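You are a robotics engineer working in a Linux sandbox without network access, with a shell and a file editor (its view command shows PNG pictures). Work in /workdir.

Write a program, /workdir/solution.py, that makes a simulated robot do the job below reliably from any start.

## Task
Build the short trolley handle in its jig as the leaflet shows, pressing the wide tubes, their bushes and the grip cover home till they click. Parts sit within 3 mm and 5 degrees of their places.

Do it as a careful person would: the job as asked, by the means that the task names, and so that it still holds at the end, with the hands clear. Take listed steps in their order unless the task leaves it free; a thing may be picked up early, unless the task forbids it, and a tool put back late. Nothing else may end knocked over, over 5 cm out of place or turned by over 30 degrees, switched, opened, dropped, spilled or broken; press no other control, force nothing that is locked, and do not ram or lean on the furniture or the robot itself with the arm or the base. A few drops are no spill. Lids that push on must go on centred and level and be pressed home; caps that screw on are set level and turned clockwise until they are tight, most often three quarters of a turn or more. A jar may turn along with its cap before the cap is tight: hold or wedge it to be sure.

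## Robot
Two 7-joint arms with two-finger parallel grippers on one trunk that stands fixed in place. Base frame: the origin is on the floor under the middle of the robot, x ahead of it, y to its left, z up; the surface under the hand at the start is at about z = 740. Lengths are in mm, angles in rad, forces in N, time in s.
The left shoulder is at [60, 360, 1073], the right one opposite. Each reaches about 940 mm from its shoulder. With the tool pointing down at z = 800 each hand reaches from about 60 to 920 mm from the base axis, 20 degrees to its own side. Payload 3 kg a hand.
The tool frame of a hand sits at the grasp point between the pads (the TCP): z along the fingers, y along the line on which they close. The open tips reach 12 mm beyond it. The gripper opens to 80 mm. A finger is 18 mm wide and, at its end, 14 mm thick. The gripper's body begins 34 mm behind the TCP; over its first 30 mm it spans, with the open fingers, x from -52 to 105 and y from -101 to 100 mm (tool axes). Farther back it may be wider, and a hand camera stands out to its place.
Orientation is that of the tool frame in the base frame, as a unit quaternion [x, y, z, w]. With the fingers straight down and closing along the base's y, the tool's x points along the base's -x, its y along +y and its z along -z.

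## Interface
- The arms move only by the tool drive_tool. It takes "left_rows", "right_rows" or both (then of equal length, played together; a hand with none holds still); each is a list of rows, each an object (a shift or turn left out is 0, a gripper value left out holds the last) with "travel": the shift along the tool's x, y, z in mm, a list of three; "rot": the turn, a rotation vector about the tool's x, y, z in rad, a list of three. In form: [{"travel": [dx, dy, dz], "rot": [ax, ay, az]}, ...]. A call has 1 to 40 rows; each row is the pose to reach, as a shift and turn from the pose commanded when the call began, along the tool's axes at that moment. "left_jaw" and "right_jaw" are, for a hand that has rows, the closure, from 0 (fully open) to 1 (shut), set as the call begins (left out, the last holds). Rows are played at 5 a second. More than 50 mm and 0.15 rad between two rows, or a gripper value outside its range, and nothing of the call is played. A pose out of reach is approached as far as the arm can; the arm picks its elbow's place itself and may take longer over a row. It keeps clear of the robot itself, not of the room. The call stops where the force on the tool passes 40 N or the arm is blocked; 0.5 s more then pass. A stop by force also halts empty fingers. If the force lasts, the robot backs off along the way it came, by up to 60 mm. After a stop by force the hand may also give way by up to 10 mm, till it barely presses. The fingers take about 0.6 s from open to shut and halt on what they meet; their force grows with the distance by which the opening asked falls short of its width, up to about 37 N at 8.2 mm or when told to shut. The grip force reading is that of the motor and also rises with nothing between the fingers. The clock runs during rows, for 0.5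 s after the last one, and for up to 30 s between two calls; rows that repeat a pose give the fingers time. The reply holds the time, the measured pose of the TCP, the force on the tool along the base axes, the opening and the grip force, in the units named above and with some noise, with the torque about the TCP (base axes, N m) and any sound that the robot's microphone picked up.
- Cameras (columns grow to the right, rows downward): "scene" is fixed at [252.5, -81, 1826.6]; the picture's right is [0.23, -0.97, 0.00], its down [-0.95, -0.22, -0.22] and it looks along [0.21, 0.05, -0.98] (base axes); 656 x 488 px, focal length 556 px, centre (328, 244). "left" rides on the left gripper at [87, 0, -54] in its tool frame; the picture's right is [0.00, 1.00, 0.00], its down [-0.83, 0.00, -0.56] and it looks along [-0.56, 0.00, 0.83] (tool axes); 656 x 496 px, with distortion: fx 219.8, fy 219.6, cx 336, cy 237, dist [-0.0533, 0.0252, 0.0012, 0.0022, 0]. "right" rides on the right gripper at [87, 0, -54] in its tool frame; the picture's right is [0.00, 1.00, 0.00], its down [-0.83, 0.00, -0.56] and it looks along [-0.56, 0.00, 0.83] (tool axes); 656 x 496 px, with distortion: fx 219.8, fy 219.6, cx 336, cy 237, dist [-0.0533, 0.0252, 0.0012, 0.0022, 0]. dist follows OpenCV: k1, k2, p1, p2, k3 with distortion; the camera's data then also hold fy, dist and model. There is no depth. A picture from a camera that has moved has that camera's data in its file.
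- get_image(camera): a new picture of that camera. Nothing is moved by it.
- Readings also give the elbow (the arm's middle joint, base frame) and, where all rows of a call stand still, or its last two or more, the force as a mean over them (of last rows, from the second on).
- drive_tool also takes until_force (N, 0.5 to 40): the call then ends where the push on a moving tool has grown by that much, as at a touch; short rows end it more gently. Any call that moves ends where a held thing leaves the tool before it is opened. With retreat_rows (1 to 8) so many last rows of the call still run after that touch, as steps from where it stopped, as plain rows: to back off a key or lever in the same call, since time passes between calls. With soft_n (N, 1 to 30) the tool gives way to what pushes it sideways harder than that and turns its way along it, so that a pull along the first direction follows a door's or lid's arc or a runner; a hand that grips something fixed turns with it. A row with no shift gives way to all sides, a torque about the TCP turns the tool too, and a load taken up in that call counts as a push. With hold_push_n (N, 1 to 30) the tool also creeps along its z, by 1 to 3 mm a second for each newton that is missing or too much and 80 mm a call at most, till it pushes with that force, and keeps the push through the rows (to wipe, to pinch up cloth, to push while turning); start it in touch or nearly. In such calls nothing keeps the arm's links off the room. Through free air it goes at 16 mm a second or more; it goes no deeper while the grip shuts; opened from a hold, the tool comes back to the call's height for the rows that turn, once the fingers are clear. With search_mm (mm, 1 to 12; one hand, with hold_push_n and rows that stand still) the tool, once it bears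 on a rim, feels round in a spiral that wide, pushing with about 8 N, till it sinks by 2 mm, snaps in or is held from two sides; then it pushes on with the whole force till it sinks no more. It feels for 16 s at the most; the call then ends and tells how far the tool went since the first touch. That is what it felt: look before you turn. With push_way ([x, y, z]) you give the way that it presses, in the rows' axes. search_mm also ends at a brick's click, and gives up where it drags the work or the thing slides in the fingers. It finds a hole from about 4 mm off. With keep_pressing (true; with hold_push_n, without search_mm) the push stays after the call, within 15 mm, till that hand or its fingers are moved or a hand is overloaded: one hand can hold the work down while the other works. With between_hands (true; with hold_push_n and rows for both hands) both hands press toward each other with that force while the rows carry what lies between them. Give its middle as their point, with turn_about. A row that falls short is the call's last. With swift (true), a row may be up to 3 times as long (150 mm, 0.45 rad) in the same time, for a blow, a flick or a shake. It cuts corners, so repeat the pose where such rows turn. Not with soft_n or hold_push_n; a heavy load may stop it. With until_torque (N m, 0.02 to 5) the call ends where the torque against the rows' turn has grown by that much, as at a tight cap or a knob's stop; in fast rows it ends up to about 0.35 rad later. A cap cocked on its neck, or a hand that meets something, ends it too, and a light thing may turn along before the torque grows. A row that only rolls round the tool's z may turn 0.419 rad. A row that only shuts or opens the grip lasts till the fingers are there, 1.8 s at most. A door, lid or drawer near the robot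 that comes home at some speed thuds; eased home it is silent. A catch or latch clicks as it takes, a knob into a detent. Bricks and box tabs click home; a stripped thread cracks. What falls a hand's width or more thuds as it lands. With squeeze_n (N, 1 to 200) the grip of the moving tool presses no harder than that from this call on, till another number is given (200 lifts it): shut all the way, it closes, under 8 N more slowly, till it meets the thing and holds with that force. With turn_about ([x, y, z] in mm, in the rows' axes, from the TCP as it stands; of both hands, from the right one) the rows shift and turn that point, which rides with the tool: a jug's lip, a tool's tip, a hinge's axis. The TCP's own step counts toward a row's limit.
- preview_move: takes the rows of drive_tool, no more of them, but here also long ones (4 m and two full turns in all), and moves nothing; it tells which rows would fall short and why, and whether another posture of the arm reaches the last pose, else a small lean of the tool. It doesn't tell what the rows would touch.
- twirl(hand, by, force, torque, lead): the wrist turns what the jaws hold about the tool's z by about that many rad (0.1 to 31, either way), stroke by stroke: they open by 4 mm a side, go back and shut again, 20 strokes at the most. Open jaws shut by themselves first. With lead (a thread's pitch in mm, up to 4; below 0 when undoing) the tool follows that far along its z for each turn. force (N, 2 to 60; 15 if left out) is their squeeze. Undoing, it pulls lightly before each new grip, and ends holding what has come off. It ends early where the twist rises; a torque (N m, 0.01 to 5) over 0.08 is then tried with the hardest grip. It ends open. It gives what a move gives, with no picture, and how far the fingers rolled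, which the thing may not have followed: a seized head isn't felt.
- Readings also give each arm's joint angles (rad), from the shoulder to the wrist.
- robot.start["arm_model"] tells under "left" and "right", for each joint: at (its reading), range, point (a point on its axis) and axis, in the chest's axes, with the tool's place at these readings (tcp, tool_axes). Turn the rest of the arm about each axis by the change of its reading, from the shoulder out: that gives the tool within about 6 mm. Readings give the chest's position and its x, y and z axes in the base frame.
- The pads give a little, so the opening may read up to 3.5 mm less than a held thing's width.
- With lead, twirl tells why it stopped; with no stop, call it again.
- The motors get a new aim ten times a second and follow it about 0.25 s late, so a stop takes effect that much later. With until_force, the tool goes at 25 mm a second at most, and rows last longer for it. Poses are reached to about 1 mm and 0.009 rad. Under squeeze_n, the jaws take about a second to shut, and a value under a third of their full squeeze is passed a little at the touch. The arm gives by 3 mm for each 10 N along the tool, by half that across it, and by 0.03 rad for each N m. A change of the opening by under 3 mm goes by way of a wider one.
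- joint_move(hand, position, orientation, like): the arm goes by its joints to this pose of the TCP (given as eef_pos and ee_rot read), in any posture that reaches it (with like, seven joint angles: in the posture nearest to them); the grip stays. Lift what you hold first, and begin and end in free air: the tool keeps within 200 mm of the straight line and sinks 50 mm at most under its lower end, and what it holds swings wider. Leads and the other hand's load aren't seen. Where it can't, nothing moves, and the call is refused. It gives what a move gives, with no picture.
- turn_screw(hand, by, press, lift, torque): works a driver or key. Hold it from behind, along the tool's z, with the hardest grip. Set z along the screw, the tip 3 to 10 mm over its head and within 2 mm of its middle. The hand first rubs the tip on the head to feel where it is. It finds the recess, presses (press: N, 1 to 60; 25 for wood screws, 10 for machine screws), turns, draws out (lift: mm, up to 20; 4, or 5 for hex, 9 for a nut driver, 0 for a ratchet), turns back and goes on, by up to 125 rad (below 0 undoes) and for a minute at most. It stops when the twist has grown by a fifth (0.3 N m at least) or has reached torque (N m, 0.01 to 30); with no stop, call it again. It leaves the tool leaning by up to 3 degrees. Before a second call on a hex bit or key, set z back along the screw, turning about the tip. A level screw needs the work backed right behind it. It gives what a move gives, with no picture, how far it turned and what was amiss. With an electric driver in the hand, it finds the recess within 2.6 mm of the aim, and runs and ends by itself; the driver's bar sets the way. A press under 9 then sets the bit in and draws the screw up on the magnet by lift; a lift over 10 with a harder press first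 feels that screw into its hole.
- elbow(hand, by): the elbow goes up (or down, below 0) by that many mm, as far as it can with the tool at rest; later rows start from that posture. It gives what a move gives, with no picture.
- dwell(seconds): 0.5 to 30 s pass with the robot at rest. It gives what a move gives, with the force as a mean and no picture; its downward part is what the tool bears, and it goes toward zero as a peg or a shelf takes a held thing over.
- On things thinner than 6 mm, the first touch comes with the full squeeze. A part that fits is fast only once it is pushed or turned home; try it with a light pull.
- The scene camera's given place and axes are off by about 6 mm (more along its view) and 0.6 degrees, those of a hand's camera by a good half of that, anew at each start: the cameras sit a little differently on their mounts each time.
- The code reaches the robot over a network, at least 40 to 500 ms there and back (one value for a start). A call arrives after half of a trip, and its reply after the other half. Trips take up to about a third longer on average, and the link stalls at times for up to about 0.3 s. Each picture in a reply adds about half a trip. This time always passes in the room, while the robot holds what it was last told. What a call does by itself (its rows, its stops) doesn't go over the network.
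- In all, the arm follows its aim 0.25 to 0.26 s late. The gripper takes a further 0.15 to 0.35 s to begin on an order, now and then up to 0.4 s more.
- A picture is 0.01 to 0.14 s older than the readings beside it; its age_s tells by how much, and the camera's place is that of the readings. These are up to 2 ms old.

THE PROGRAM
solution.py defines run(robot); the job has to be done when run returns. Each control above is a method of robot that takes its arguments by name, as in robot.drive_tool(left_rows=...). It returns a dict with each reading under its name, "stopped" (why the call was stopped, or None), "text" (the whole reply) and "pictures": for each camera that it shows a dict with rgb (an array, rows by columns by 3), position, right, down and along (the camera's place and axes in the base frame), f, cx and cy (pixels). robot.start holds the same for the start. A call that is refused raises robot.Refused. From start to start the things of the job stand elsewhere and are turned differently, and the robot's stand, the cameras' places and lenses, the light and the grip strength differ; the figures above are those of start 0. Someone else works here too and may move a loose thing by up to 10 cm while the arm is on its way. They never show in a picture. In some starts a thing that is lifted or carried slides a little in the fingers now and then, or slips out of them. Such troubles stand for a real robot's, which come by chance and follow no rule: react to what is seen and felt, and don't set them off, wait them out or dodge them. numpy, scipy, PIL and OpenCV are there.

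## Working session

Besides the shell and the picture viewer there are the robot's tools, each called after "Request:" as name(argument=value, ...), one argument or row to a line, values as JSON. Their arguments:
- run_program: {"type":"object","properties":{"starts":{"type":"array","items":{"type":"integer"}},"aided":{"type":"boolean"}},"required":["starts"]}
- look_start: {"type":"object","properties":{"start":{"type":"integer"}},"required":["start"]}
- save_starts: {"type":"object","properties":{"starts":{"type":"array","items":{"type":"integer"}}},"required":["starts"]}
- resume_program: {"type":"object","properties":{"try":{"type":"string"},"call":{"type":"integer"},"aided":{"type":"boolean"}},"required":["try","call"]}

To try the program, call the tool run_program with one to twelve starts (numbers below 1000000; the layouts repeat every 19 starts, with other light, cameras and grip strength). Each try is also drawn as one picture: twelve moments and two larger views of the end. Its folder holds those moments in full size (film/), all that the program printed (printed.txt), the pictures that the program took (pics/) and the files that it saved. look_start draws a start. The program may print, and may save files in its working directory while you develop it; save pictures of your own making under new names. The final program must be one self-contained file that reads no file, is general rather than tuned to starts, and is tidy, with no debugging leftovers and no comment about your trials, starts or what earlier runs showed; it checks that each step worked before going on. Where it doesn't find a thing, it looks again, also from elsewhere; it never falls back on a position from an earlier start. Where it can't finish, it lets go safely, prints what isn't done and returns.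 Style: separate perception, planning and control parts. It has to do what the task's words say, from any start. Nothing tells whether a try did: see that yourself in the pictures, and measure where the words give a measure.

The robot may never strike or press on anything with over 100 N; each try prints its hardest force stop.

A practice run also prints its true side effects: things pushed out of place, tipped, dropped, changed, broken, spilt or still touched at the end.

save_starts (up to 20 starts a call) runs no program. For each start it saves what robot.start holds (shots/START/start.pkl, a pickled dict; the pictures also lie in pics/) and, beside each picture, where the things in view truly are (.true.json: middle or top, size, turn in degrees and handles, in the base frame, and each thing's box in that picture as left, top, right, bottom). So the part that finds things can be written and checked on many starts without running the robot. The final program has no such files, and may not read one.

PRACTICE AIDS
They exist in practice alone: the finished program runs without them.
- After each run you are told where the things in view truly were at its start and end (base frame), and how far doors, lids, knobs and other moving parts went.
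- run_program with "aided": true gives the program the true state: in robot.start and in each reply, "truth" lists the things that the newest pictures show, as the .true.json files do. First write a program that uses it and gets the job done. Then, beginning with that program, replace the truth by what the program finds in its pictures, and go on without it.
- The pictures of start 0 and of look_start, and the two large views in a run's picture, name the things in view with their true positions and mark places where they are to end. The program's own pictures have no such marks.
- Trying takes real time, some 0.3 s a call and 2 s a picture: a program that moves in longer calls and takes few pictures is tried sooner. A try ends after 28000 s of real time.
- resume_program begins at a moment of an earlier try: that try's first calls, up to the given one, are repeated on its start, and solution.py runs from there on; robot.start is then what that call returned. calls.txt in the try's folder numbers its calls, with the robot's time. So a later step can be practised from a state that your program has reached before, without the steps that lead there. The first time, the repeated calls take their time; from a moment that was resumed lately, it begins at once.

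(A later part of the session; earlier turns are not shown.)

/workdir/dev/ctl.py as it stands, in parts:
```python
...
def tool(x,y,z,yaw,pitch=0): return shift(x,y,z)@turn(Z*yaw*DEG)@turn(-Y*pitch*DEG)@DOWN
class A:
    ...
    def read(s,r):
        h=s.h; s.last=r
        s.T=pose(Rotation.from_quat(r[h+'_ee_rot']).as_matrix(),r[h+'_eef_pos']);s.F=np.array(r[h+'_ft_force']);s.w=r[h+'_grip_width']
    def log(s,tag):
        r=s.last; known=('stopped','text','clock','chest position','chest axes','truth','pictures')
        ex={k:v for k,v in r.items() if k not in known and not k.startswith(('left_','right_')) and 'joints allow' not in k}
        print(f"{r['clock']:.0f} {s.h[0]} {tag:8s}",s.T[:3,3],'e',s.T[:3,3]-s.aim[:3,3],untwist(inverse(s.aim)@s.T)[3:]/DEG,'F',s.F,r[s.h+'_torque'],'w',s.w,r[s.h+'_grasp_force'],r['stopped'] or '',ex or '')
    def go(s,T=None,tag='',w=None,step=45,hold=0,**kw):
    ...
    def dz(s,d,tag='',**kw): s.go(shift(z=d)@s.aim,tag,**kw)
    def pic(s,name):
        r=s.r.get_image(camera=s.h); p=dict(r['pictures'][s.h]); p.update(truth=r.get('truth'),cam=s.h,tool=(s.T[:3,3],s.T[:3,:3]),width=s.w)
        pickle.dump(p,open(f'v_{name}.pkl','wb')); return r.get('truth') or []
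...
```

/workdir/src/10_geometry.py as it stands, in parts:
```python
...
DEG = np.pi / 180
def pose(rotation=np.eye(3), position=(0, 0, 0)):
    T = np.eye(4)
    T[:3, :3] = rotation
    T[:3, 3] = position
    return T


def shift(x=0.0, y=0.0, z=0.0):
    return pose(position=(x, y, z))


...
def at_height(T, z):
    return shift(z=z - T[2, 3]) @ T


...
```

View /workdir/pics/m.png

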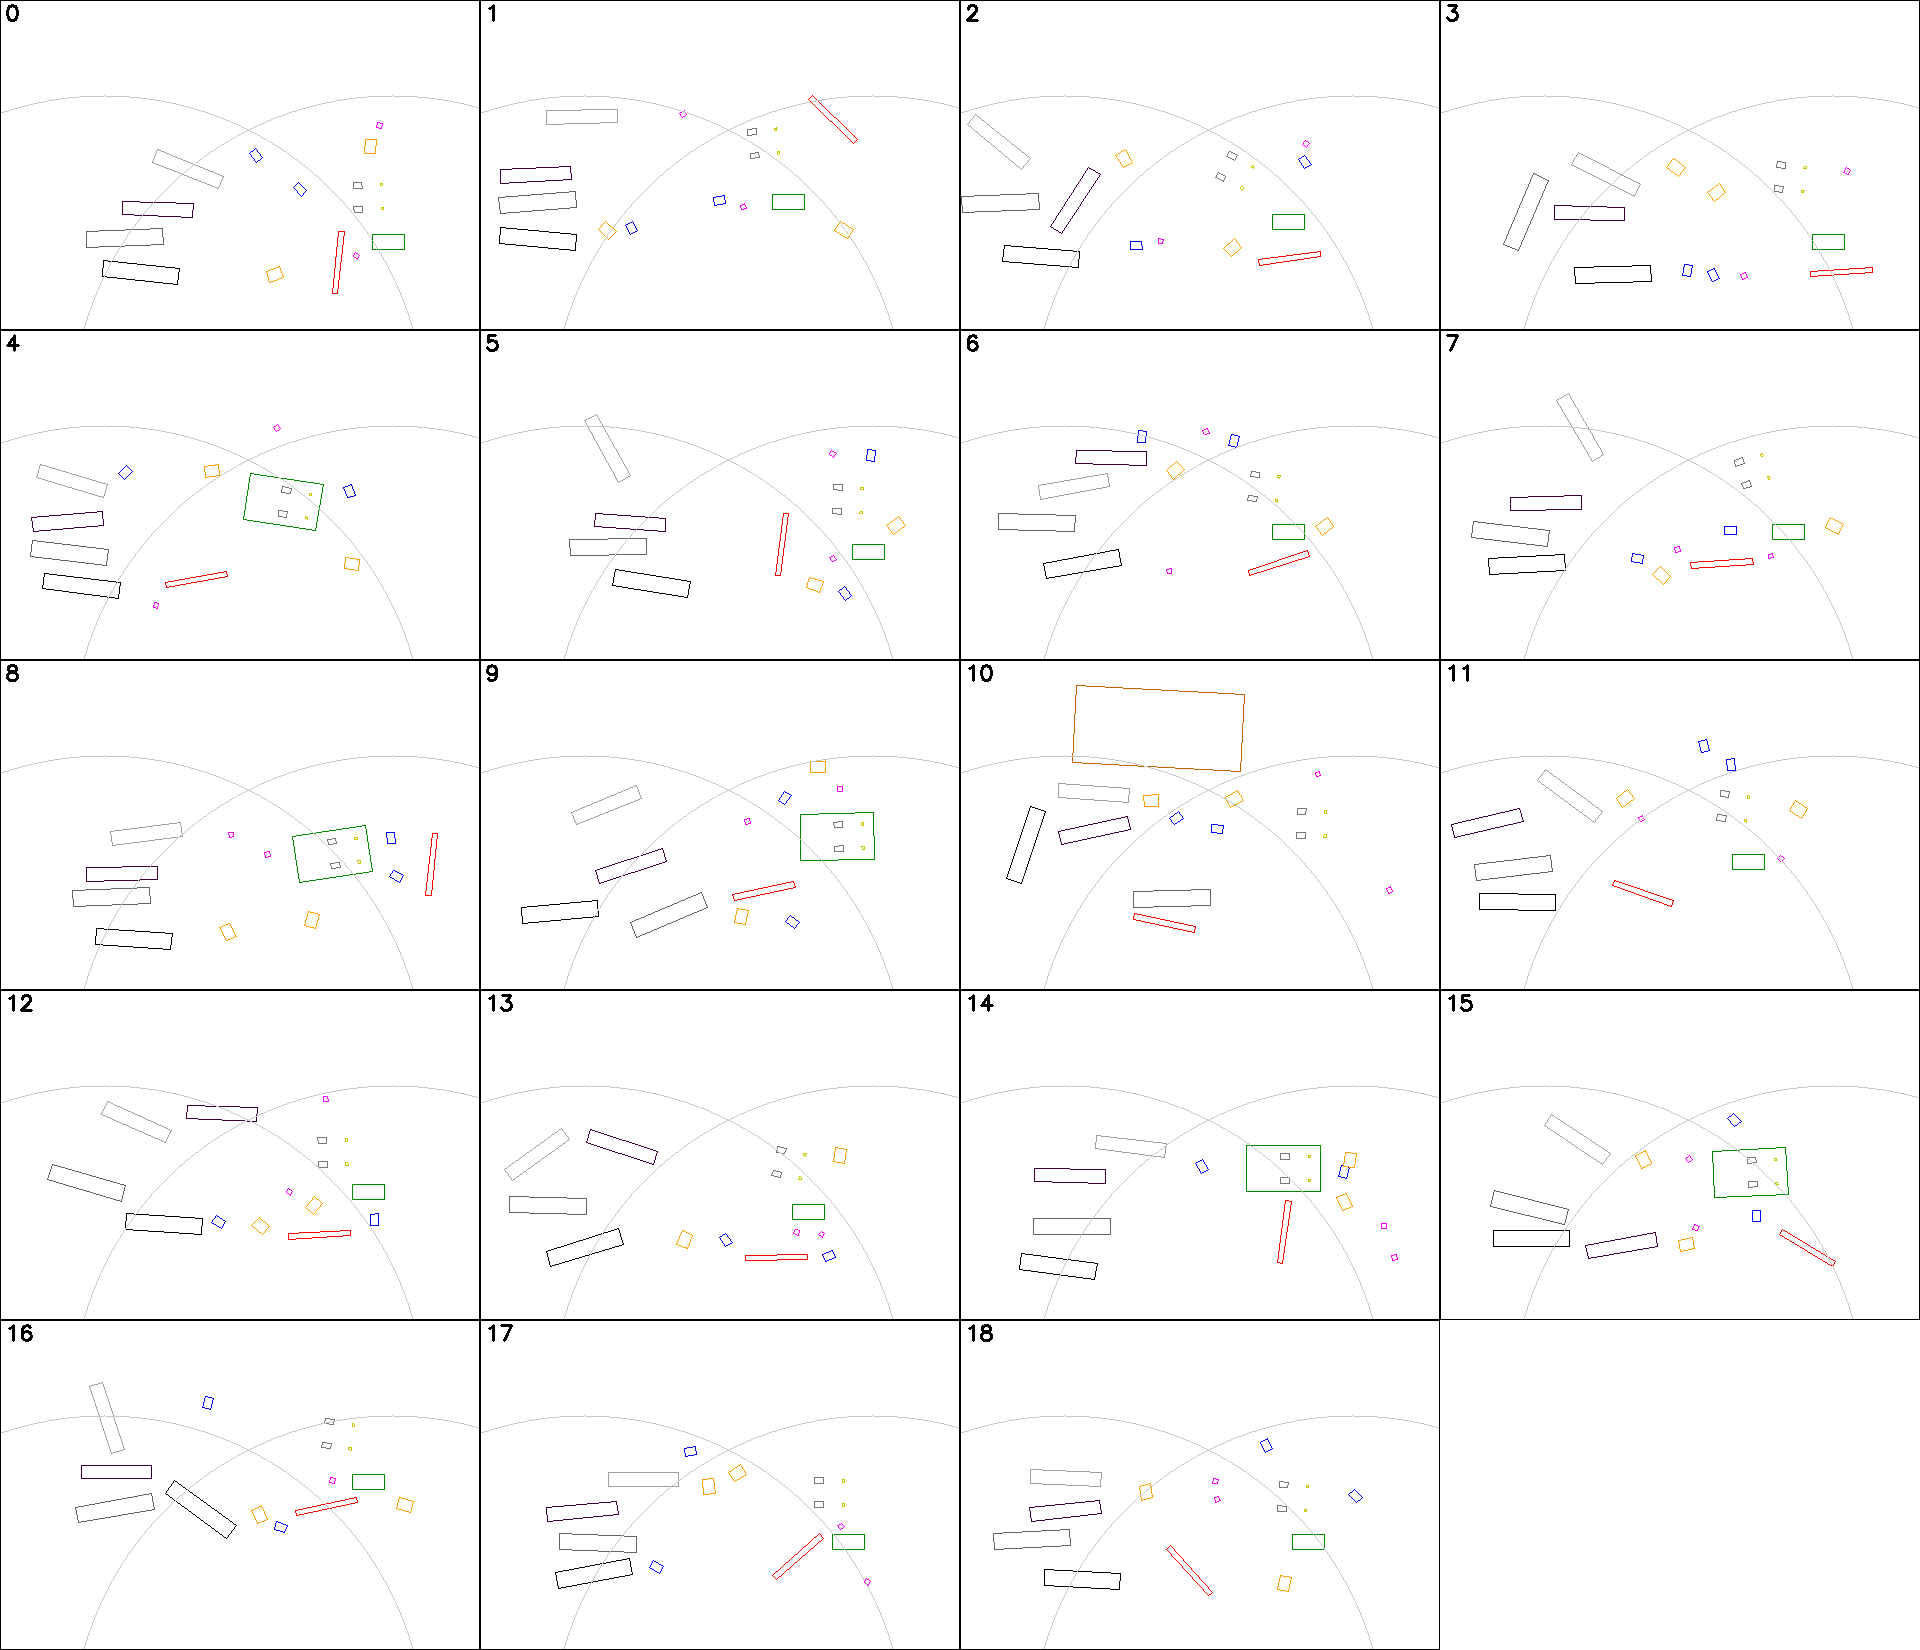

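```bash
cd /workdir; sed -n 70,85p runs/008_start3/calls.txt
cat > dev/e6.py <<'E'
def show(tr,*names):
    for t in tr:
        if any(n in t['name'] for n in names): print('   TRUE',t['name'],t['centre'],t['yaw'],t['tilt'],t['foot_top_z'])
def near(tr,name,x,y): return min((t for t in tr if name in t['name']),key=lambda t:np.hypot(t['centre'][0]-x,t['centre'][1]-y))
def pick(a,x,y,z,yaw,w,name,H=930,**kw):
    a.go(at_height(a.aim,H)); a.go(tool(x,y,H,yaw),w=w+16); a.go(tool(x,y,z+20,yaw)); a.go(tool(x,y,z+4,yaw)); a.go(tool(x,y,z,yaw),'at')
    a.go(None,'close',w=0,**kw); a.go(tool(x,y,H,yaw),'lifted'); a.pic(name+'_held')
def run(robot):
    L=A(robot,'left');R=A(robot,'right')
    R.go(at_height(R.aim,930))
    u=np.array([np.cos(-30*DEG),np.sin(-30*DEG)]); x,y=np.array([461,-274])-u*22
    G=tool(x,y,754.5,-30,30)
    R.go(at_height(G@shift(z=-40),930),w=50); R.go(G@shift(z=-40),'pre'); R.pic('lying'); R.go(G,'at',until_force=5); R.go(None,'close',w=0); R.go(at_height(G,860),'lift'); R.pic('lying_held')
    G=tool(450,-274,860,-30,-60); R.go(G,'turned'); show(R.pic('turned'),'wide'); R.go(at_height(G,812)); R.go(at_height(G,795),'touch',step=2,until_force=3); R.go(None,'open',w=50); R.go(R.aim@shift(z=-40)); R.go(at_height(R.aim,900))
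    R.go(tool(450,-274,900,60)); tr=R.pic('stood'); show(tr,'wide'); t=near(tr,'wide',450,-274)
    pick(R,*t['centre'][:2],805,t['yaw']%180,20,'tube',900)
    R.go(at_height(R.aim,930)); R.go(tool(535,70,930,90))
    for z in (865,855,852): R.go(tool(535,70,z,90),'pre')
    R.go(tool(535,70,825,90),'touch',step=2,until_force=5)
    for i in range(16):
        R.dz(-2,'press',hold=1)
        if R.F[2]>28: break
    R.go(pose(R.aim[:3,:3],R.T[:3,3]),'relax'); R.go(None,'open',w=36); R.dz(60,'up'); show(R.pic('tube_in2'),'foot','wide')
    for k,(x,y,yaw,yy) in enumerate([(681.7,30.1,52.8,70),(618,-72,127,-70)]):
        pick(R,x,y,763.5,yaw,22,'bush',900)
        R.go(tool(535,yy,900,90))
        for z in (882,876,872.5): R.go(tool(535,yy,z,90))
        R.go(tool(535,yy,852,90),'touch',step=2,until_force=12)
        R.go(pose(R.aim[:3,:3],R.T[:3,3]),'relax'); R.go(None,'open',w=38); R.dz(50,'up'); show(R.pic('bush_in%d'%k),'foot','bush')
    for k,(x,y,yy) in enumerate([(627,-227,70),(687,-233,-70)]):
        R.go(at_height(R.aim,1000)); R.go(tool(x,y,1000,84)); R.go(tool(x,y,920,84)); tr=R.pic('ntube'); t=near(tr,'narrow',x,y); show([t],'')
        pick(R,*t['centre'][:2],860,84,14,'ntube',1000)
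        R.go(tool(535,yy,1000,90))
        for z in (985,979,976): R.go(tool(535,yy,z,90),'pre')
        show(R.pic('ntube_pre%d'%k),'narrow')
        R.go(tool(535,yy,955,90),'enter',step=2,until_force=5)
        R.go(tool(535,yy,872,90),'touch',step=4,until_force=5)
        R.go(tool(535,yy,872,90),'touch',step=4,until_force=8)
        R.go(None,'open',w=30); R.dz(50,'up'); show(R.pic('ntube_in%d'%k),'narrow')
    R.go(tool(480,-350,1000,90))
E
cat src/10_geometry.py dev/ctl.py dev/e6.py > solution.py; sed -i "s/r\['stopped'\] or '',ex or ''/(r['stopped'] or '')[8:70],ex or ''/" dev/ctl.py solution.py
```

```text
70 83.3 s drive_tool
71 84.1 s drive_tool
72 84.8 s drive_tool
73 86.6 s drive_tool
74 89.2 s drive_tool
75 90.2 s drive_tool
76 92.2 s drive_tool
77 93.2 s drive_tool
78 93.3 s get_image
79 94.1 s drive_tool
80 96.2 s drive_tool
81 97.3 s drive_tool
82 98.1 s drive_tool
83 99.1 s drive_tool
84 100.4 s drive_tool
85 100.5 s get_image
```

```bash
cd /workdir; python - <<'E'
s=open('dev/e6.py').read()
s=s.replace("G=tool(x,y,754.5,-30,30)","G=tool(x,y,757,150,-45)").replace("G=tool(450,-274,860,-30,-60); R.go(G,'turned')","R.go(tool(450,-254,900,90,0)); G=tool(450,-254,880,20,45); R.go(G,'turned')").replace("450,-274","450,-254")
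open('dev/e6.py','w').write(s)
E
cat src/10_geometry.py dev/ctl.py dev/e6.py > solution.py
```

```text
(no output)
```

Request:
resume_program(
  try="008_start3",
  call=78,
  aided=true,
)

```text
start 3: the program ran to its end; ended at 238 s after 126 calls; force stops 0; side effects: none; picture: runs/009_start3/film.png
truly, at the start (base frame, mm): foot bracket middle [414.0, 187.0, 757.0], turned -88.0 degrees; top bezel middle [569.0, 405.0, 746.0], turned -23.0 degrees; grip shell middle [567.0, 246.0, 762.0], turned 89.0 degrees; button bar middle [420.0, -384.0, 750.0], turned -86.0 degrees; narrow tube middle [627.0, -227.0, 808.0], turned -96.0 degrees; push rod middle [621.0, -287.0, 800.0], turned -96.0 degrees; return spring middle [672.0, -398.0, 751.0], turned 60.0 degrees; narrow tube middle [687.0, -233.0, 808.0], turned -96.0 degrees; push rod middle [681.0, -293.0, 800.0], turned -96.0 degrees; return spring middle [410.0, -140.0, 751.0], turned -68.0 degrees; grip cover middle [664.0, 204.0, 749.0], turned 63.0 degrees; wide tube middle [412.0, -64.0, 780.0], turned -155.0 degrees; guide bush middle [682.0, 30.0, 751.0], turned -127.0 degrees; wide tube middle [424.0, 2.0, 780.0], turned -10.0 degrees; guide bush middle [618.0, -72.0, 751.0], turned -53.0 degrees; spring stand middle [495.0, -352.0, 748.0], turned -90.0 degrees
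truly, at the end (base frame, mm): foot bracket middle [535.0, -1.0, 767.0], turned -90.0 degrees; top bezel middle [569.0, 405.0, 746.0], turned -23.0 degrees; grip shell middle [567.0, 246.0, 762.0], turned 89.0 degrees; button bar middle [420.0, -384.0, 750.0], turned -86.0 degrees; narrow tube middle [535.0, 69.0, 826.0], turned -90.0 degrees; push rod middle [621.0, -287.0, 800.0], turned -96.0 degrees; return spring middle [672.0, -398.0, 751.0], turned 60.0 degrees; narrow tube middle [534.0, -71.0, 826.0], turned -90.0 degrees; push rod middle [681.0, -293.0, 800.0], turned -96.0 degrees; return spring middle [410.0, -140.0, 751.0], turned -68.0 degrees; grip cover middle [664.0, 204.0, 749.0], turned 63.0 degrees; wide tube middle [535.0, 69.0, 806.0], turned -90.0 degrees; guide bush middle [535.0, 69.0, 849.0], turned -90.0 degrees; wide tube middle [535.0, -71.0, 806.0], turned 90.0 degrees; guide bush middle [535.0, -71.0, 849.0], turned -91.0 degrees; spring stand middle [495.0, -352.0, 748.0], turned -90.0 degrees
-0.16  0.   -0.32] F [ 0.1 -1.1  0.2] [0.0, -0.02, 0.0] w 29.6 0.1  
210 r up       [536.3  69.7 928.3] e [ 1.2  -0.13  0.1 ] [ 0.05  0.   -0.23] F [ 0.1 -0.7 -0.3] [-0.01, -0.02, 0.02] w 29.6 0.1  
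   TRUE narrow tube [534.0, 70.0, 826.0] -90.0 0 [766.0, 886.0]
   TRUE narrow tube [687.0, -233.0, 808.0] -96.0 0 [748.0, 868.0]
   TRUE narrow tube [687.0, -233.0, 808.0] -96.0 0 [748.0, 868.0]
218 r at       [ 686.2 -233.1  860.7] e [-0.8 -0.1  0.7] [0.01 0.16 0.08] F [0.6 0.7 0.4] [-0.01, 0.01, -0.03] w 29.6 0.1  
220 r close    [ 686.1 -232.4  860.6] e [-0.66  0.63  0.39] [0.01 0.11 0.05] F [-0.3 -0.4  0.5] [-0.01, 0.01, 0.03] w 13.6 29.3  
221 r lifted   [ 686.  -233.4  998.9] e [-1.  -0.4 -1.1] [ 0.16 -0.01  0.08] F [ 0.   1.3 -0.6] [0.0, 0.02, 0.0] w 13.6 29.2  
223 r pre      [535.2 -71.  985.4] e [ 0.2 -1.   0.4] [ 0.24 -0.41 -0.16] F [ 0.3  0.2 -0.3] [0.0, 0.0, -0.02] w 13.6 28.6  
224 r pre      [535.2 -70.4 979.3] e [ 0.2 -0.4  0.3] [-0.08  0.08 -0.16] F [0.  0.1 0. ] [0.0, -0.04, -0.05] w 13.6 28.8  
225 r pre      [534.2 -70.  975.7] e [-0.8  0.  -0.3] [-0.16  0.16 -0.16] F [-0.3 -0.3 -0.7] [-0.01, -0.04, 0.01] w 13.6 29.0  
   TRUE narrow tube [534.0, 70.0, 826.0] -90.0 0 [766.0, 886.0]
   TRUE narrow tube [534.0, -71.0, 924.0] -90.0 0 [863.0, 984.0]
228 r enter    [534.2 -70.2 955.9] e [-0.8 -0.2  0.9] [-0.24  0.08 -0.16] F [-0.2 -0.2 -0.9] [0.02, 0.05, 0.02] w 13.6 29.5  
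233 r touch    [534.8 -70.7 878.5] e [-0.2 -0.7  6.5] [ 0.08 -0.08  0.16] F [0.4 0.4 0.8] [-0.03, -0.01, 0.01] w 13.6 29.3 in row 21 (right hand): the force on the tool changed by as mu {'stopped in row 21 (right hand)': "the force on the tool changed by as much as was asked; the commanded pose now lies on the row's line, as far along as the tool got"}
234 r touch    [534.6 -70.2 878.5] e [-0.4 -0.2  6.5] [ 0.08 -0.08  0.16] F [-0.4  0.8  0.6] [0.01, -0.03, 0.02] w 13.6 28.9 in row 2 (right hand): the force on the tool changed by as muc {'stopped in row 2 (right hand)': "the force on the tool changed by as much as was asked; the commanded pose now lies on the row's line, as far along as the tool got"}
235 r open     [534.6 -70.2 878.4] e [ 0.   0.  -0.1] [ 0.08 -0.08  0.16] F [ 0.6  0.1 -0.3] [-0.03, 0.01, 0.0] w 29.6 0.1  
236 r up       [534.1 -69.9 927.7] e [-0.5   0.3  -0.77] [ 0.06 -0.06 -0.05] F [ 0.2 -0.6  0. ] [-0.01, 0.0, 0.0] w 29.6 0.0  
   TRUE narrow tube [535.0, 69.0, 826.0] -90.0 0 [766.0, 886.0]
   TRUE narrow tube [534.0, -71.0, 826.0] -90.0 0 [766.0, 886.0]
```

```bash
cd /workdir; grep -v ' pre ' runs/009_start3/printed.txt | sed 's/(right hand).*tool got"//' | cut -c1-190 | head -62; mkdir -p keep/r9; cp runs/009_start3/v_*.pkl keep/r9/; tail -1 runs/009_start3/calls.txt
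sed -i "s/not k.startswith(('left_','right_'))/not k.startswith(('left_','right_','stopped'))/" dev/ctl.py
cat > dev/e7.py <<'E'
def show(tr,*names):
    for t in tr:
        if any(n in t['name'] for n in names): print('   TRUE',t['name'],t['centre'],t['yaw'],t['tilt'],t['foot_top_z'])
def near(tr,name,x,y): return min((t for t in tr if name in t['name']),key=lambda t:np.hypot(t['centre'][0]-x,t['centre'][1]-y))
def pick(a,x,y,z,yaw,w,name,H=930,**kw):
    a.go(at_height(a.aim,H)); a.go(tool(x,y,H,yaw),w=w+16); a.go(tool(x,y,z+20,yaw)); a.go(tool(x,y,z+4,yaw)); a.go(tool(x,y,z,yaw)); a.pic(name+'_at')
    a.go(None,'close',w=0,**kw); a.go(tool(x,y,H,yaw),'lifted'); show(a.pic(name+'_held'),name)
def run(robot):
    L=A(robot,'left');R=A(robot,'right')
    pick(L,569,405,753.5,-23,40,'bezel',960)
    L.go(tool(534.7,-.7,960,-90))
    for z in (915,908,904): L.go(tool(534.7,-.7,z,-90))
    L.pic('bezel_pre')
    L.go(tool(534.7,-.7,855,-90),'touch',step=3,until_force=5);L.go(tool(534.7,-.7,855,-90),'touch',step=3,until_force=8)
    L.go(None,'open',w=56); L.dz(60); show(L.pic('bezel_in'),'bezel','narrow')
    pick(L,567,246,766,-91,34,'shell',980)
    L.go(tool(534.7,-.7,980,-90))
    for z in (925,919,916): L.go(tool(534.7,-.7,z,-90))
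    L.log('pre'); show(L.pic('shell_pre'),'shell')
    L.go(tool(534.7,-.7,893,-90),'touch',step=2,until_force=5);L.go(tool(534.7,-.7,893,-90),'touch',step=2,until_force=10)
    L.go(None,'open',w=50); L.dz(50); show(L.pic('shell_in'),'shell','narrow')
    L.go(tool(480,350,1000,-90))
    R.go(tool(535,0,950,90)); R.pic('shell_in_r')
    for k,(x,y,yaw,yy) in enumerate([(410,-140,90,30),(672,-398,90,-30)]):
        pick(R,x,y,765,yaw,12,'spring',980)
        R.go(tool(534.7,yy-.7,980,90))
        for z in (940,934,931): R.go(tool(534.7,yy-.7,z,90))
        R.log('pre'); show(R.pic('spring_pre%d'%k),'spring','shell')
        R.go(tool(534.7,yy-.7,917.5,90),'touch',step=2,until_force=3); R.pic('spring_low')
        R.go(None,'open',w=24); R.dz(30); show(R.pic('spring_in%d'%k),'return','shell')
    for k,(x,y,yy) in enumerate([(621,-287,70),(681,-293,-70)]):
        pick(R,x,y,854,84,6,'rod',1040)
        R.go(tool(534.7,yy-.7,1040,90))
        for z in (1005,1001,999): R.go(tool(534.7,yy-.7,z,90))
        R.log('pre'); show(R.pic('rod_pre%d'%k),'rod','shell')
        R.go(tool(534.7,yy-.7,985,90),'enter',step=2,until_force=3);R.go(tool(534.7,yy-.7,919.5,90),'touch',step=4,until_force=3); R.pic('rod_low')
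        R.go(None,'open',w=14); R.dz(30); show(R.pic('rod_in%d'%k),'rod','shell')
E
cat src/10_geometry.py dev/ctl.py dev/e7.py > solution.py
```

```text
100 r at       [ 440.3 -263.4  757. ] e [-1.65 -0.4   0.  ] [ 0.07  0.02 -0.12] F [-0.4  0.   0.3] [0.01, 0.03, 0.01] w 49.5 0.1  
102 r close    [ 440.3 -263.3  757.1] e [-1.15 -0.18  0.1 ] [ 0.15 -0.01 -0.04] F [ 0.2  0.4 -0.1] [0.01, 0.01, 0.0] w 27.3 29.3  
104 r lift     [ 441.8 -261.9  860.7] e [-0.15  1.1   0.7 ] [-0.18  0.1   0.19] F [ 0.4  0.  -0.2] [0.01, 0.0, 0.01] w 27.3 29.8  
111 r turned   [ 450.3 -254.   879.4] e [ 0.3  0.  -0.6] [ 0.26  0.14 -0.05] F [0.6 0.2 0.2] [0.01, 0.02, 0.0] w 27.3 29.1  
   TRUE wide tube [457.0, -252.0, 856.0] -70.0 0 [816.0, 896.0]
   TRUE wide tube [535.0, -71.0, 806.0] 90.0 0 [766.0, 846.0]
114 r touch    [ 451.  -254.7  803.6] e [ 1.  -0.7  8.6] [ 0.22  0.15 -0.16] F [-0.3  0.2 -0.2] [-0.01, 0.0, 0.03] w 27.3 28.9 in row 6 }
115 r open     [ 451.  -253.9  803.6] e [0.  0.8 0. ] [-0.05  0.08  0.08] F [-1.2 -0.3 -0.1] [0.01, 0.0, 0.0] w 49.7 0.0  
   TRUE wide tube [457.0, -251.0, 780.0] -70.0 0 [740.0, 820.0]
   TRUE wide tube [535.0, -71.0, 806.0] 90.0 0 [766.0, 846.0]
125 r at       [ 456.6 -250.5  805.1] e [-0.4  0.5  0.1] [0.13 0.19 0.05] F [ 0.2 -1.4  0. ] [0.02, 0.0, -0.01] w 35.8 0.0  
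126 r close    [ 456.5 -250.5  805.2] e [-0.38  0.35  0.17] [0.09 0.13 0.03] F [-0.7  0.   0.6] [0.0, 0.02, 0.02] w 19.4 29.1  
127 r lifted   [ 456.4 -251.4  898.4] e [-0.6 -0.4 -1.6] [-0.23 -0.12  0.05] F [ 0.1  0.1 -0.9] [0.0, 0.03, 0.01] w 19.4 29.2  
136 r touch    [535.5  70.  831. ] e [0.5 0.  6. ] [-0.16  0.   -0.  ] F [ 0.1 -0.9  0. ] [0.01, 0.04, 0.01] w 19.4 29.3 in row 13 }
137 r press    [535.6  70.1 830.9] e [0.1 0.1 1.9] [-0.16  0.   -0.  ] F [-0.2  0.3  1.9] [-0.07, 0.08, 0.02] w 19.4 28.4  
138 r press    [535.6  70.1 830.9] e [0.07 0.07 3.33] [-0.11  0.   -0.  ] F [-0.6  0.1  7.6] [-0.1, 0.12, -0.01] w 19.4 28.9  
139 r press    [535.7  70.2 830.8] e [0.17 0.17 5.23] [-0.11  0.   -0.  ] F [-2.7 -2.4 11.8] [-0.13, 0.1, 0.0] w 19.4 28.9  
140 r press    [535.9  70.3 830.8] e [0.37 0.27 7.23] [-0.11  0.   -0.  ] F [-4.1 -3.2 15. ] [-0.1, 0.12, 0.03] w 19.4 29.3  
141 r press    [536.   70.7 830.9] e [0.47 0.67 9.33] [ 0.05 -0.16 -0.  ] F [-4.8 -3.2 19.4] [-0.09, 0.1, 0.0] w 19.4 29.5  
142 r press    [536.2  70.8 830.8] e [ 0.67  0.77 11.23] [ 0.05 -0.32 -0.  ] F [-6.7 -2.8 26.1] [-0.08, 0.12, 0.03] w 19.4 28.8  
143 r press    [536.   70.9 830.7] e [ 0.47  0.87 13.13] [ 0.13 -0.41 -0.  ] F [-5.8 -2.7 27.2] [-0.03, 0.06, 0.0] w 19.4 28.6  
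144 r press    [536.   71.2 829. ] e [ 0.47  1.17 13.43] [ 0.05 -0.49 -0.  ] F [-5.2 -3.1 26.7] [0.01, 0.11, 0.03] w 19.4 29.0  
145 r press    [536.   71.6 827.2] e [ 0.47  1.57 13.63] [ 0.13 -0.57 -0.  ] F [-5.5 -3.  28.9] [-0.01, 0.11, 0.03] w 19.4 29.1  
146 r relax    [535.6  71.8 827.5] e [-0.4  0.2  0.3] [ 0.05 -0.32  0.16] F [-0.4  1.1 -0.2] [0.18, -0.02, 0.01] w 19.4 29.0  
147 r open     [535.5  71.7 826.8] e [-0.38  0.04 -0.49] [ 0.12  0.34 -0.05] F [ 0.8 -0.3  0.5] [-0.02, 0.0, 0.01] w 35.4 0.1  
148 r up       [535.   71.4 888.6] e [-0.77 -0.27  1.46] [ 0.08  0.08 -0.03] F [-0.3 -0.5 -0.6] [0.01, 0.01, 0.0] w 35.4 0.0  
   TRUE foot bracket [535.0, 0.0, 767.0] -90.0 0 [750.0, 784.0]
   TRUE wide tube [535.0, 70.0, 806.0] -90.0 0 [766.0, 846.0]
   TRUE wide tube [535.0, -70.0, 806.0] 90.0 0 [766.0, 846.0]
154 r at       [681.7  30.  762.8] e [ 0.  -0.1 -0.7] [ 0.05 -0.1  -0.02] F [ 0.   0.1 -0.4] [0.0, 0.04, 0.0] w 37.7 0.0  
155 r close    [681.8  30.  762.8] e [ 0.1  -0.07 -0.49] [ 0.04 -0.07 -0.02] F [-0.4 -0.2 -0.2] [0.0, -0.01, -0.02] w 21.2 28.9  
156 r lifted   [681.6  31.6 898.7] e [-0.1  1.5 -1.3] [ 0.    0.   -0.02] F [ 0.4  0.2 -1.4] [0.0, 0.04, 0.01] w 21.2 28.8  
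163 r touch    [534.9  70.  860.8] e [-0.1  0.   8.8] [-0.16  0.   -0.  ] F [-0.5 -0.2  1.4] [0.04, -0.02, 0.0] w 21.2 28.8 in row 11 }
164 r relax    [535.   70.  860.9] e [0.1 0.  0.1] [-0.16  0.   -0.  ] F [-1.   0.   0.6] [0.04, 0.03, 0.01] w 21.2 29.4  
165 r open     [534.1  69.9 860.7] e [-0.83 -0.1  -0.13] [-0.11  0.   -0.  ] F [-0.1  0.3  0.7] [0.02, 0.0, 0.02] w 38.1 0.1  
166 r up       [534.6  69.8 911.4] e [-0.08 -0.17  0.61] [-0.08  0.   -0.  ] F [ 0.2  1.1 -0.5] [-0.03, 0.01, 0.0] w 38.1 0.1  
   TRUE foot bracket [535.0, 0.0, 767.0] -90.0 0 [750.0, 784.0]
   TRUE guide bush [535.0, 70.0, 849.0] -90.0 0 [838.0, 860.0]
   TRUE guide bush [618.0, -72.0, 751.0] -53.0 0 [740.0, 762.0]
171 r at       [617.5 -71.7 764.4] e [-0.5  0.3  0.9] [ 0.1   0.21 -0.02] F [-0.1 -0.5 -0.2] [0.04, 0.0, 0.03] w 38.1 0.0  
172 r close    [617.4 -71.3 764. ] e [-0.45  0.61  0.23] [ 0.28 -0.21 -0.02] F [0.1 0.3 0. ] [0.01, -0.02, -0.01] w 21.2 28.8  
174 r lifted   [617.3 -71.9 900.8] e [-0.7  0.1  0.8] [-0.26 -0.   -0.02] F [ 0.2  0.3 -0.3] [0.01, 0.01, 0.03] w 21.2 28.4  
180 r touch    [535.6 -69.  862.3] e [ 0.6  1.  10.3] [ 0.08 -0.24  0.16] F [-0.7 -1.2  1.1] [0.05, 0.0, 0.0] w 21.2 29.0 in row 9 }
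181 r relax    [535.7 -69.4 862.3] e [ 0.1 -0.4  0. ] [ 0.08 -0.24  0.16] F [-0.1  2.6 -0.5] [0.04, -0.01, 0.0] w 21.2 28.6  
182 r open     [535.7 -69.4 862.3] e [ 0.1 -0.4  0. ] [ 0.08 -0.24  0.16] F [ 0.2  0.2 -0.3] [-0.02, 0.01, -0.01] w 38.3 0.0  
183 r up       [534.6 -71.4 911.3] e [-1.03 -2.28 -1.  ] [ 0.22 -0.17  0.11] F [-0.2 -1.  -0.9] [-0.01, -0.03, 0.0] w 38.3 0.1  
   TRUE foot bracket [535.0, -1.0, 767.0] -90.0 0 [750.0, 784.0]
   TRUE guide bush [535.0, 69.0, 849.0] -90.0 0 [838.0, 860.0]
   TRUE guide bush [535.0, -71.0, 849.0] -90.0 0 [838.0, 860.0]
   TRUE narrow tube [631.0, -227.0, 808.0] -96.0 5 [748.0, 869.0]
192 r at       [ 630.6 -227.   860.2] e [-0.4  0.   0.2] [ 0.09  0.08 -0.16] F [ 0.3 -0.2  0.2] [-0.02, -0.01, -0.03] w 30.1 0.1  
193 r close    [ 630.3 -227.   860.2] e [-0.58  0.    0.14] [-0.35 -0.01  0.37] F [-2.   0.5  0.9] [0.03, 0.2, 0.01] w 13.9 29.5  
194 r lifted   [ 631.3 -227.4 1000.6] e [ 0.3 -0.4  0.6] [ 0.16 -0.01  0.49] F [ 0.3  0.2 -0.6] [-0.03, 0.02, 0.02] w 13.8 29.1  
   TRUE narrow tube [535.0, 69.0, 924.0] -90.0 0 [864.0, 984.0]
   TRUE narrow tube [687.0, -233.0, 808.0] -96.0 0 [748.0, 868.0]
201 r enter    [534.   69.6 955.6] e [-1.  -0.4  0.6] [-0.   -0.16  0.16] F [ 0.  -0.2  0. ] [0.0, 0.02, -0.01] w 13.8 29.0  
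206 r touch    [534.8  70.2 878.2] e [-0.2  0.2  6.2] [-0.16  0.    0.16] F [ 0.4  0.6 -0.4] [0.0, 0.01, -0.01] w 13.8 28.9 in row 21 }
207 r touch    [535.1  69.8 878.2] e [ 0.1 -0.2  6.2] [-0.16  0.    0.16] F [-0.2  0.3  0.9] [-0.03, -0.01, 0.02] w 13.8 29.2 in row 2 }
209 r open     [535.1  69.9 878.2] e [0.  0.1 0. ] [-0.16  0.   -0.32] F [ 0.1 -1.1  0.2] [0.0, -0.02, 0.0] w 29.6 0.1  
210 r up       [536.3  69.7 928.3] e [ 1.2  -0.13  0.1 ] [ 0.05  0.   -0.23] F [ 0.1 -0.7 -0.3] [-0.01, -0.02, 0.02] w 29.6 0.1  
   TRUE narrow tube [534.0, 70.0, 826.0] -90.0 0 [766.0, 886.0]
   TRUE narrow tube [687.0, -233.0, 808.0] -96.0 0 [748.0, 868.0]
204 238.0 s drive_tool
```

Request:
resume_program(
  try="009_start3",
  call=204,
  aided=true,
)

```text
start 3: the program ran to its end; ended at 369 s after 119 calls; force stops 6, the hardest at 44 N; side effects: none; picture: runs/010_start3/film.png
truly, at the start (base frame, mm): foot bracket middle [414.0, 187.0, 757.0], turned -88.0 degrees; top bezel middle [569.0, 405.0, 746.0], turned -23.0 degrees; grip shell middle [567.0, 246.0, 762.0], turned 89.0 degrees; button bar middle [420.0, -384.0, 750.0], turned -86.0 degrees; narrow tube middle [627.0, -227.0, 808.0], turned -96.0 degrees; push rod middle [621.0, -287.0, 800.0], turned -96.0 degrees; return spring middle [672.0, -398.0, 751.0], turned 60.0 degrees; narrow tube middle [687.0, -233.0, 808.0], turned -96.0 degrees; push rod middle [681.0, -293.0, 800.0], turned -96.0 degrees; return spring middle [410.0, -140.0, 751.0], turned -68.0 degrees; grip cover middle [664.0, 204.0, 749.0], turned 63.0 degrees; wide tube middle [412.0, -64.0, 780.0], turned -155.0 degrees; guide bush middle [682.0, 30.0, 751.0], turned -127.0 degrees; wide tube middle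 [424.0, 2.0, 780.0], turned -10.0 degrees; guide bush middle [618.0, -72.0, 751.0], turned -53.0 degrees; spring stand middle [495.0, -352.0, 748.0], turned -90.0 degrees
truly, at the end (base frame, mm): foot bracket middle [535.0, 0.0, 767.0], turned -90.0 degrees; top bezel middle [536.0, -1.0, 790.0], turned -90.0 degrees; grip shell middle [530.0, 252.0, 757.0], turned 96.0 degrees; button bar middle [420.0, -384.0, 750.0], turned -86.0 degrees; narrow tube middle [630.0, -227.0, 808.0], turned -96.0 degrees; push rod middle [549.0, 50.0, 803.0], turned -76.0 degrees; return spring middle [533.0, -29.0, 807.0], turned 30.0 degrees; narrow tube middle [687.0, -233.0, 808.0], turned -96.0 degrees; push rod middle [533.0, -75.0, 818.0], turned -88.0 degrees; return spring middle [536.0, 28.0, 807.0], turned -68.0 degrees; grip cover middle [664.0, 204.0, 749.0], turned 63.0 degrees; wide tube middle [445.0, -273.0, 750.0], turned 60.0 degrees; guide bush middle [682.0, 30.0, 751.0], turned -127.0 degrees; wide tube middle [535.0, -70.0, 806.0], turned 90.0 degrees; guide bush middle [618.0, -72.0, 751.0], turned -53.0 degrees; tube stand middle [657.0, -226.0, 755.0], turned -96.0 degrees
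0.17 -0.11] F [-0.3  0.2 -0.6] [-0.02, 0.02, -0.01] w 5.2 29.3  {'stops so far': '6, the hardest at 44 N'}
   TRUE grip shell [530.0, 252.0, 757.0] 96.0 90 [740.0, 774.0]
   TRUE push rod [534.0, 71.0, 944.0] -80.0 0 [892.0, 997.0]
   TRUE push rod [681.0, -293.0, 800.0] -96.0 0 [748.0, 853.0]
339 r enter    [534.5  69.  985.3] e [-0.2 -0.3  0.3] [ 0.08  0.24 -0.16] F [-0.1  0.2  0. ] [0.04, 0.01, -0.01] w 5.2 29.2  {'stops so far': '6, the hardest at 44 N'}
343 r touch    [534.5  68.3 919.8] e [-0.2 -1.   0.3] [ 0.16  0.32 -0.16] F [-0.6  0.2 -0.1] [-0.01, -0.02, 0.0] w 5.2 29.3  {'stops so far': '6, the hardest at 44 N'}
344 r open     [534.5  68.4 919.6] e [-0.14 -0.6   0.01] [ 0.03  0.15 -0.11] F [0.2 0.5 0.7] [0.0, -0.01, 0.0] w 14.2 0.1  {'stops so far': '6, the hardest at 44 N'}
   TRUE grip shell [530.0, 252.0, 757.0] 96.0 90 [740.0, 774.0]
   TRUE push rod [549.0, 50.0, 803.0] -76.0 48 [765.0, 841.0]
   TRUE push rod [681.0, -293.0, 800.0] -96.0 0 [748.0, 853.0]
355 r close    [ 681.2 -294.   854. ] e [ 0.14 -0.7   0.03] [-0.05  0.06  0.05] F [0.8 0.2 0.2] [-0.02, 0.01, -0.02] w 5.0 29.4  {'stops so far': '6, the hardest at 44 N'}
357 r lifted   [ 680.8 -294.3 1041.9] e [-0.2 -1.3  1.9] [-0.08  0.09  0.08] F [ 0.   0.3 -0.5] [0.01, 0.02, 0.01] w 4.7 29.0  {'stops so far': '6, the hardest at 44 N'}
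   TRUE push rod [549.0, 50.0, 803.0] -76.0 48 [765.0, 841.0]
   TRUE push rod [681.0, -293.0, 988.0] -96.0 0 [936.0, 1041.0]
361 r pre      [535.5 -70.1 998.9] e [ 0.56  0.42 -0.07] [-0.06 -0.06  0.11] F [ 0.3 -0.3 -0.5] [0.01, 0.01, 0.02] w 4.7 29.3  {'stops so far': '6, the hardest at 44 N'}
   TRUE grip shell [530.0, 252.0, 757.0] 96.0 90 [740.0, 774.0]
   TRUE push rod [549.0, 50.0, 803.0] -76.0 48 [765.0, 841.0]
   TRUE push rod [535.0, -69.0, 945.0] -89.0 0 [892.0, 997.0]
363 r enter    [534.9 -70.2 984.8] e [ 0.2  0.5 -0.2] [-0.08 -0.08  0.16] F [-0.1 -0.2 -0.4] [0.0, 0.0, -0.03] w 4.7 28.9  {'stops so far': '6, the hardest at 44 N'}
367 r touch    [534.5 -70.9 919.2] e [-0.2 -0.2 -0.3] [ 0.08 -0.08 -0.32] F [0.8 0.6 0.2] [0.07, 0.01, 0.0] w 4.7 28.7  {'stops so far': '6, the hardest at 44 N'}
368 r open     [534.6 -70.8 919.1] e [-0.04 -0.04 -0.31] [ 0.06 -0.06 -0.06] F [-0.3  0.2 -0.7] [0.02, -0.02, 0.02] w 13.7 0.1  {'stops so far': '6, the hardest at 44 N'}
   TRUE grip shell [530.0, 252.0, 757.0] 96.0 90 [740.0, 774.0]
   TRUE push rod [549.0, 50.0, 803.0] -76.0 48 [765.0, 841.0]
   TRUE push rod [533.0, -75.0, 818.0] -88.0 8 [766.0, 871.0]
```

```bash
cd /workdir; head -24 runs/010_start3/printed.txt | cut -c1-220; sed -n '76,90p;200,210p' runs/010_start3/calls.txt; sed -n '76,90p' runs/009_start3/calls.txt; grep -c snap runs/009_start3/printed.txt; grep snap runs/009_start3/printed.txt | cut -c1-60
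```

```text
246 l close    [568.9 405.5 752.9] e [-0.1   0.35 -0.39] [-0.01 -0.03  0.05] F [0.3 0.2 0. ] [-0.01, 0.0, -0.03] w 39.3 29.0  {'stops so far': '6, the hardest at 44 N'}
247 l lifted   [565.5 405.2 959. ] e [-3.5  0.2 -1. ] [ 0.02  0.11 -0.04] F [ 1.5 -0.5 -0.7] [0.02, 0.04, 0.0] w 39.3 29.0  {'stops so far': '6, the hardest at 44 N'}
   TRUE top bezel [566.0, 405.0, 953.0] -23.0 0 [946.0, 959.0]
256 l touch    [535.7  -0.4 855.5] e [1.  0.3 0.5] [-0.16 -0.    0.08] F [-0.2 -0.5 -1. ] [0.01, 0.0, 0.0] w 39.3 28.8  {'stops so far': '6, the hardest at 44 N'}
257 l touch    [535.7  -0.3 855.4] e [1.  0.4 0.4] [-0.16 -0.    0.08] F [-0.6  0.2 -1.3] [0.0, -0.03, -0.03] w 39.3 29.2  {'stops so far': '6, the hardest at 44 N'}
258 l open     [535.7  -0.3 855.4] e [0.7  0.28 0.28] [-0.11 -0.    0.06] F [0.2 0.  0.1] [0.01, -0.01, 0.01] w 56.2 0.1  {'stops so far': '6, the hardest at 44 N'}
   TRUE top bezel [536.0, -1.0, 790.0] -90.0 0 [784.0, 796.0]
   TRUE narrow tube [631.0, -227.0, 808.0] -96.0 5 [748.0, 869.0]
   TRUE narrow tube [687.0, -233.0, 808.0] -96.0 0 [748.0, 868.0]
267 l close    [567.1 246.  766.1] e [0.04 0.03 0.04] [ 0.11 -0.   -0.02] F [-1.1  0.2  1.8] [0.19, 0.01, 0.04] w 33.4 29.0  {'stops so far': '6, the hardest at 44 N'}
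269 l lifted   [566.9 244.5 978.3] e [-0.1 -1.5 -1.7] [-0.41 -0.08  0.3 ] F [-0.1  0.1 -0.4] [0.0, 0.01, 0.01] w 0.1 21.1 in row 5 (left hand): the held thing left the tool; the comman {'stops so far': '6, the hardest at
   TRUE grip shell [530.0, 252.0, 757.0] 96.0 90 [740.0, 774.0]
273 l pre      [534.2  -1.2 915.5] e [-0.35 -0.35 -0.35] [-0.23  0.11  0.  ] F [-0.3  0.2  0.2] [-0.02, 0.02, 0.0] w 0.1 20.5  {'stops so far': '6, the hardest at 44 N'}
   TRUE grip shell [530.0, 252.0, 757.0] 96.0 90 [740.0, 774.0]
276 l touch    [534.5  -1.  892.8] e [-0.2 -0.3 -0.2] [-0.32  0.16  0.  ] F [ 0.7 -0.7  0. ] [0.01, 0.02, -0.03] w 0.1 20.4  {'stops so far': '6, the hardest at 44 N'}
277 l touch    [534.3  -0.8 891.9] e [-0.4 -0.1 -1.1] [0.16 0.   0.  ] F [ 0.1  0.5 -0.4] [0.02, 0.01, 0.02] w 0.1 20.6  {'stops so far': '6, the hardest at 44 N'}
279 l open     [534.3  -0.7 891.8] e [-0.28  0.03 -0.87] [0.11 0.   0.  ] F [ 0.  -0.3  0.4] [0.03, 0.0, 0.02] w 49.4 0.0  {'stops so far': '6, the hardest at 44 N'}
   TRUE grip shell [530.0, 252.0, 757.0] 96.0 90 [740.0, 774.0]
   TRUE narrow tube [631.0, -227.0, 808.0] -96.0 5 [748.0, 869.0]
   TRUE narrow tube [687.0, -233.0, 808.0] -96.0 0 [748.0, 868.0]
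292 r close    [ 409.7 -140.   764.4] e [-0.24  0.03 -0.45] [ 0.06 -0.06 -0.08] F [ 0.2 -0.4  0.4] [-0.05, -0.01, 0.0] w 12.2 29.0  {'stops so far': '6, the hardest at 44 N'}
293 r lifted   [ 408.7 -139.4  979.6] e [-1.3  0.6 -0.4] [ 0.    0.   -0.08] F [0.7 0.4 0.1] [-0.01, 0.0, -0.01] w 12.2 29.1  {'stops so far': '6, the hardest at 44 N'}
   TRUE return spring [672.0, -398.0, 751.0] 60.0 0 [740.0, 762.0]
   TRUE return spring [408.0, -139.0, 966.0] -68.0 0 [955.0, 977.0]
76 92.2 s drive_tool
77 93.2 s drive_tool
78 93.3 s get_image
79 94.3 s drive_tool
80 96.8 s drive_tool
81 98.2 s drive_tool
82 98.3 s get_image
83 100.5 s drive_tool
84 102.2 s drive_tool
85 103.3 s drive_tool
86 103.4 s get_image
87 104.2 s drive_tool
88 109.4 s drive_tool
89 109.5 s get_image
90 110.6 s drive_tool
200 232.4 s drive_tool
201 233.6 s drive_tool
202 234.6 s drive_tool
203 234.6 s get_image
204 236.7 s drive_tool
205 237.4 s drive_tool
206 240.0 s drive_tool
207 242.3 s drive_tool
208 243.1 s drive_tool
209 243.8 s drive_tool
210 243.9 s get_image
76 92.2 s drive_tool
77 93.2 s drive_tool
78 93.3 s get_image
79 94.3 s drive_tool
80 96.8 s drive_tool
81 98.2 s drive_tool
82 98.3 s get_image
83 100.5 s drive_tool
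84 102.2 s drive_tool
85 103.5 s drive_tool
86 103.5 s get_image
87 106.2 s drive_tool
88 111.3 s drive_tool
89 111.4 s get_image
90 112.4 s drive_tool
3
136 r touch    [535.5  70.  831. ] e [0.5 0.  6. ] [-0.16  0
163 r touch    [534.9  70.  860.8] e [-0.1  0.   8.8] [-0.16
180 r touch    [535.6 -69.  862.3] e [ 0.6  1.  10.3] [ 0.08
```

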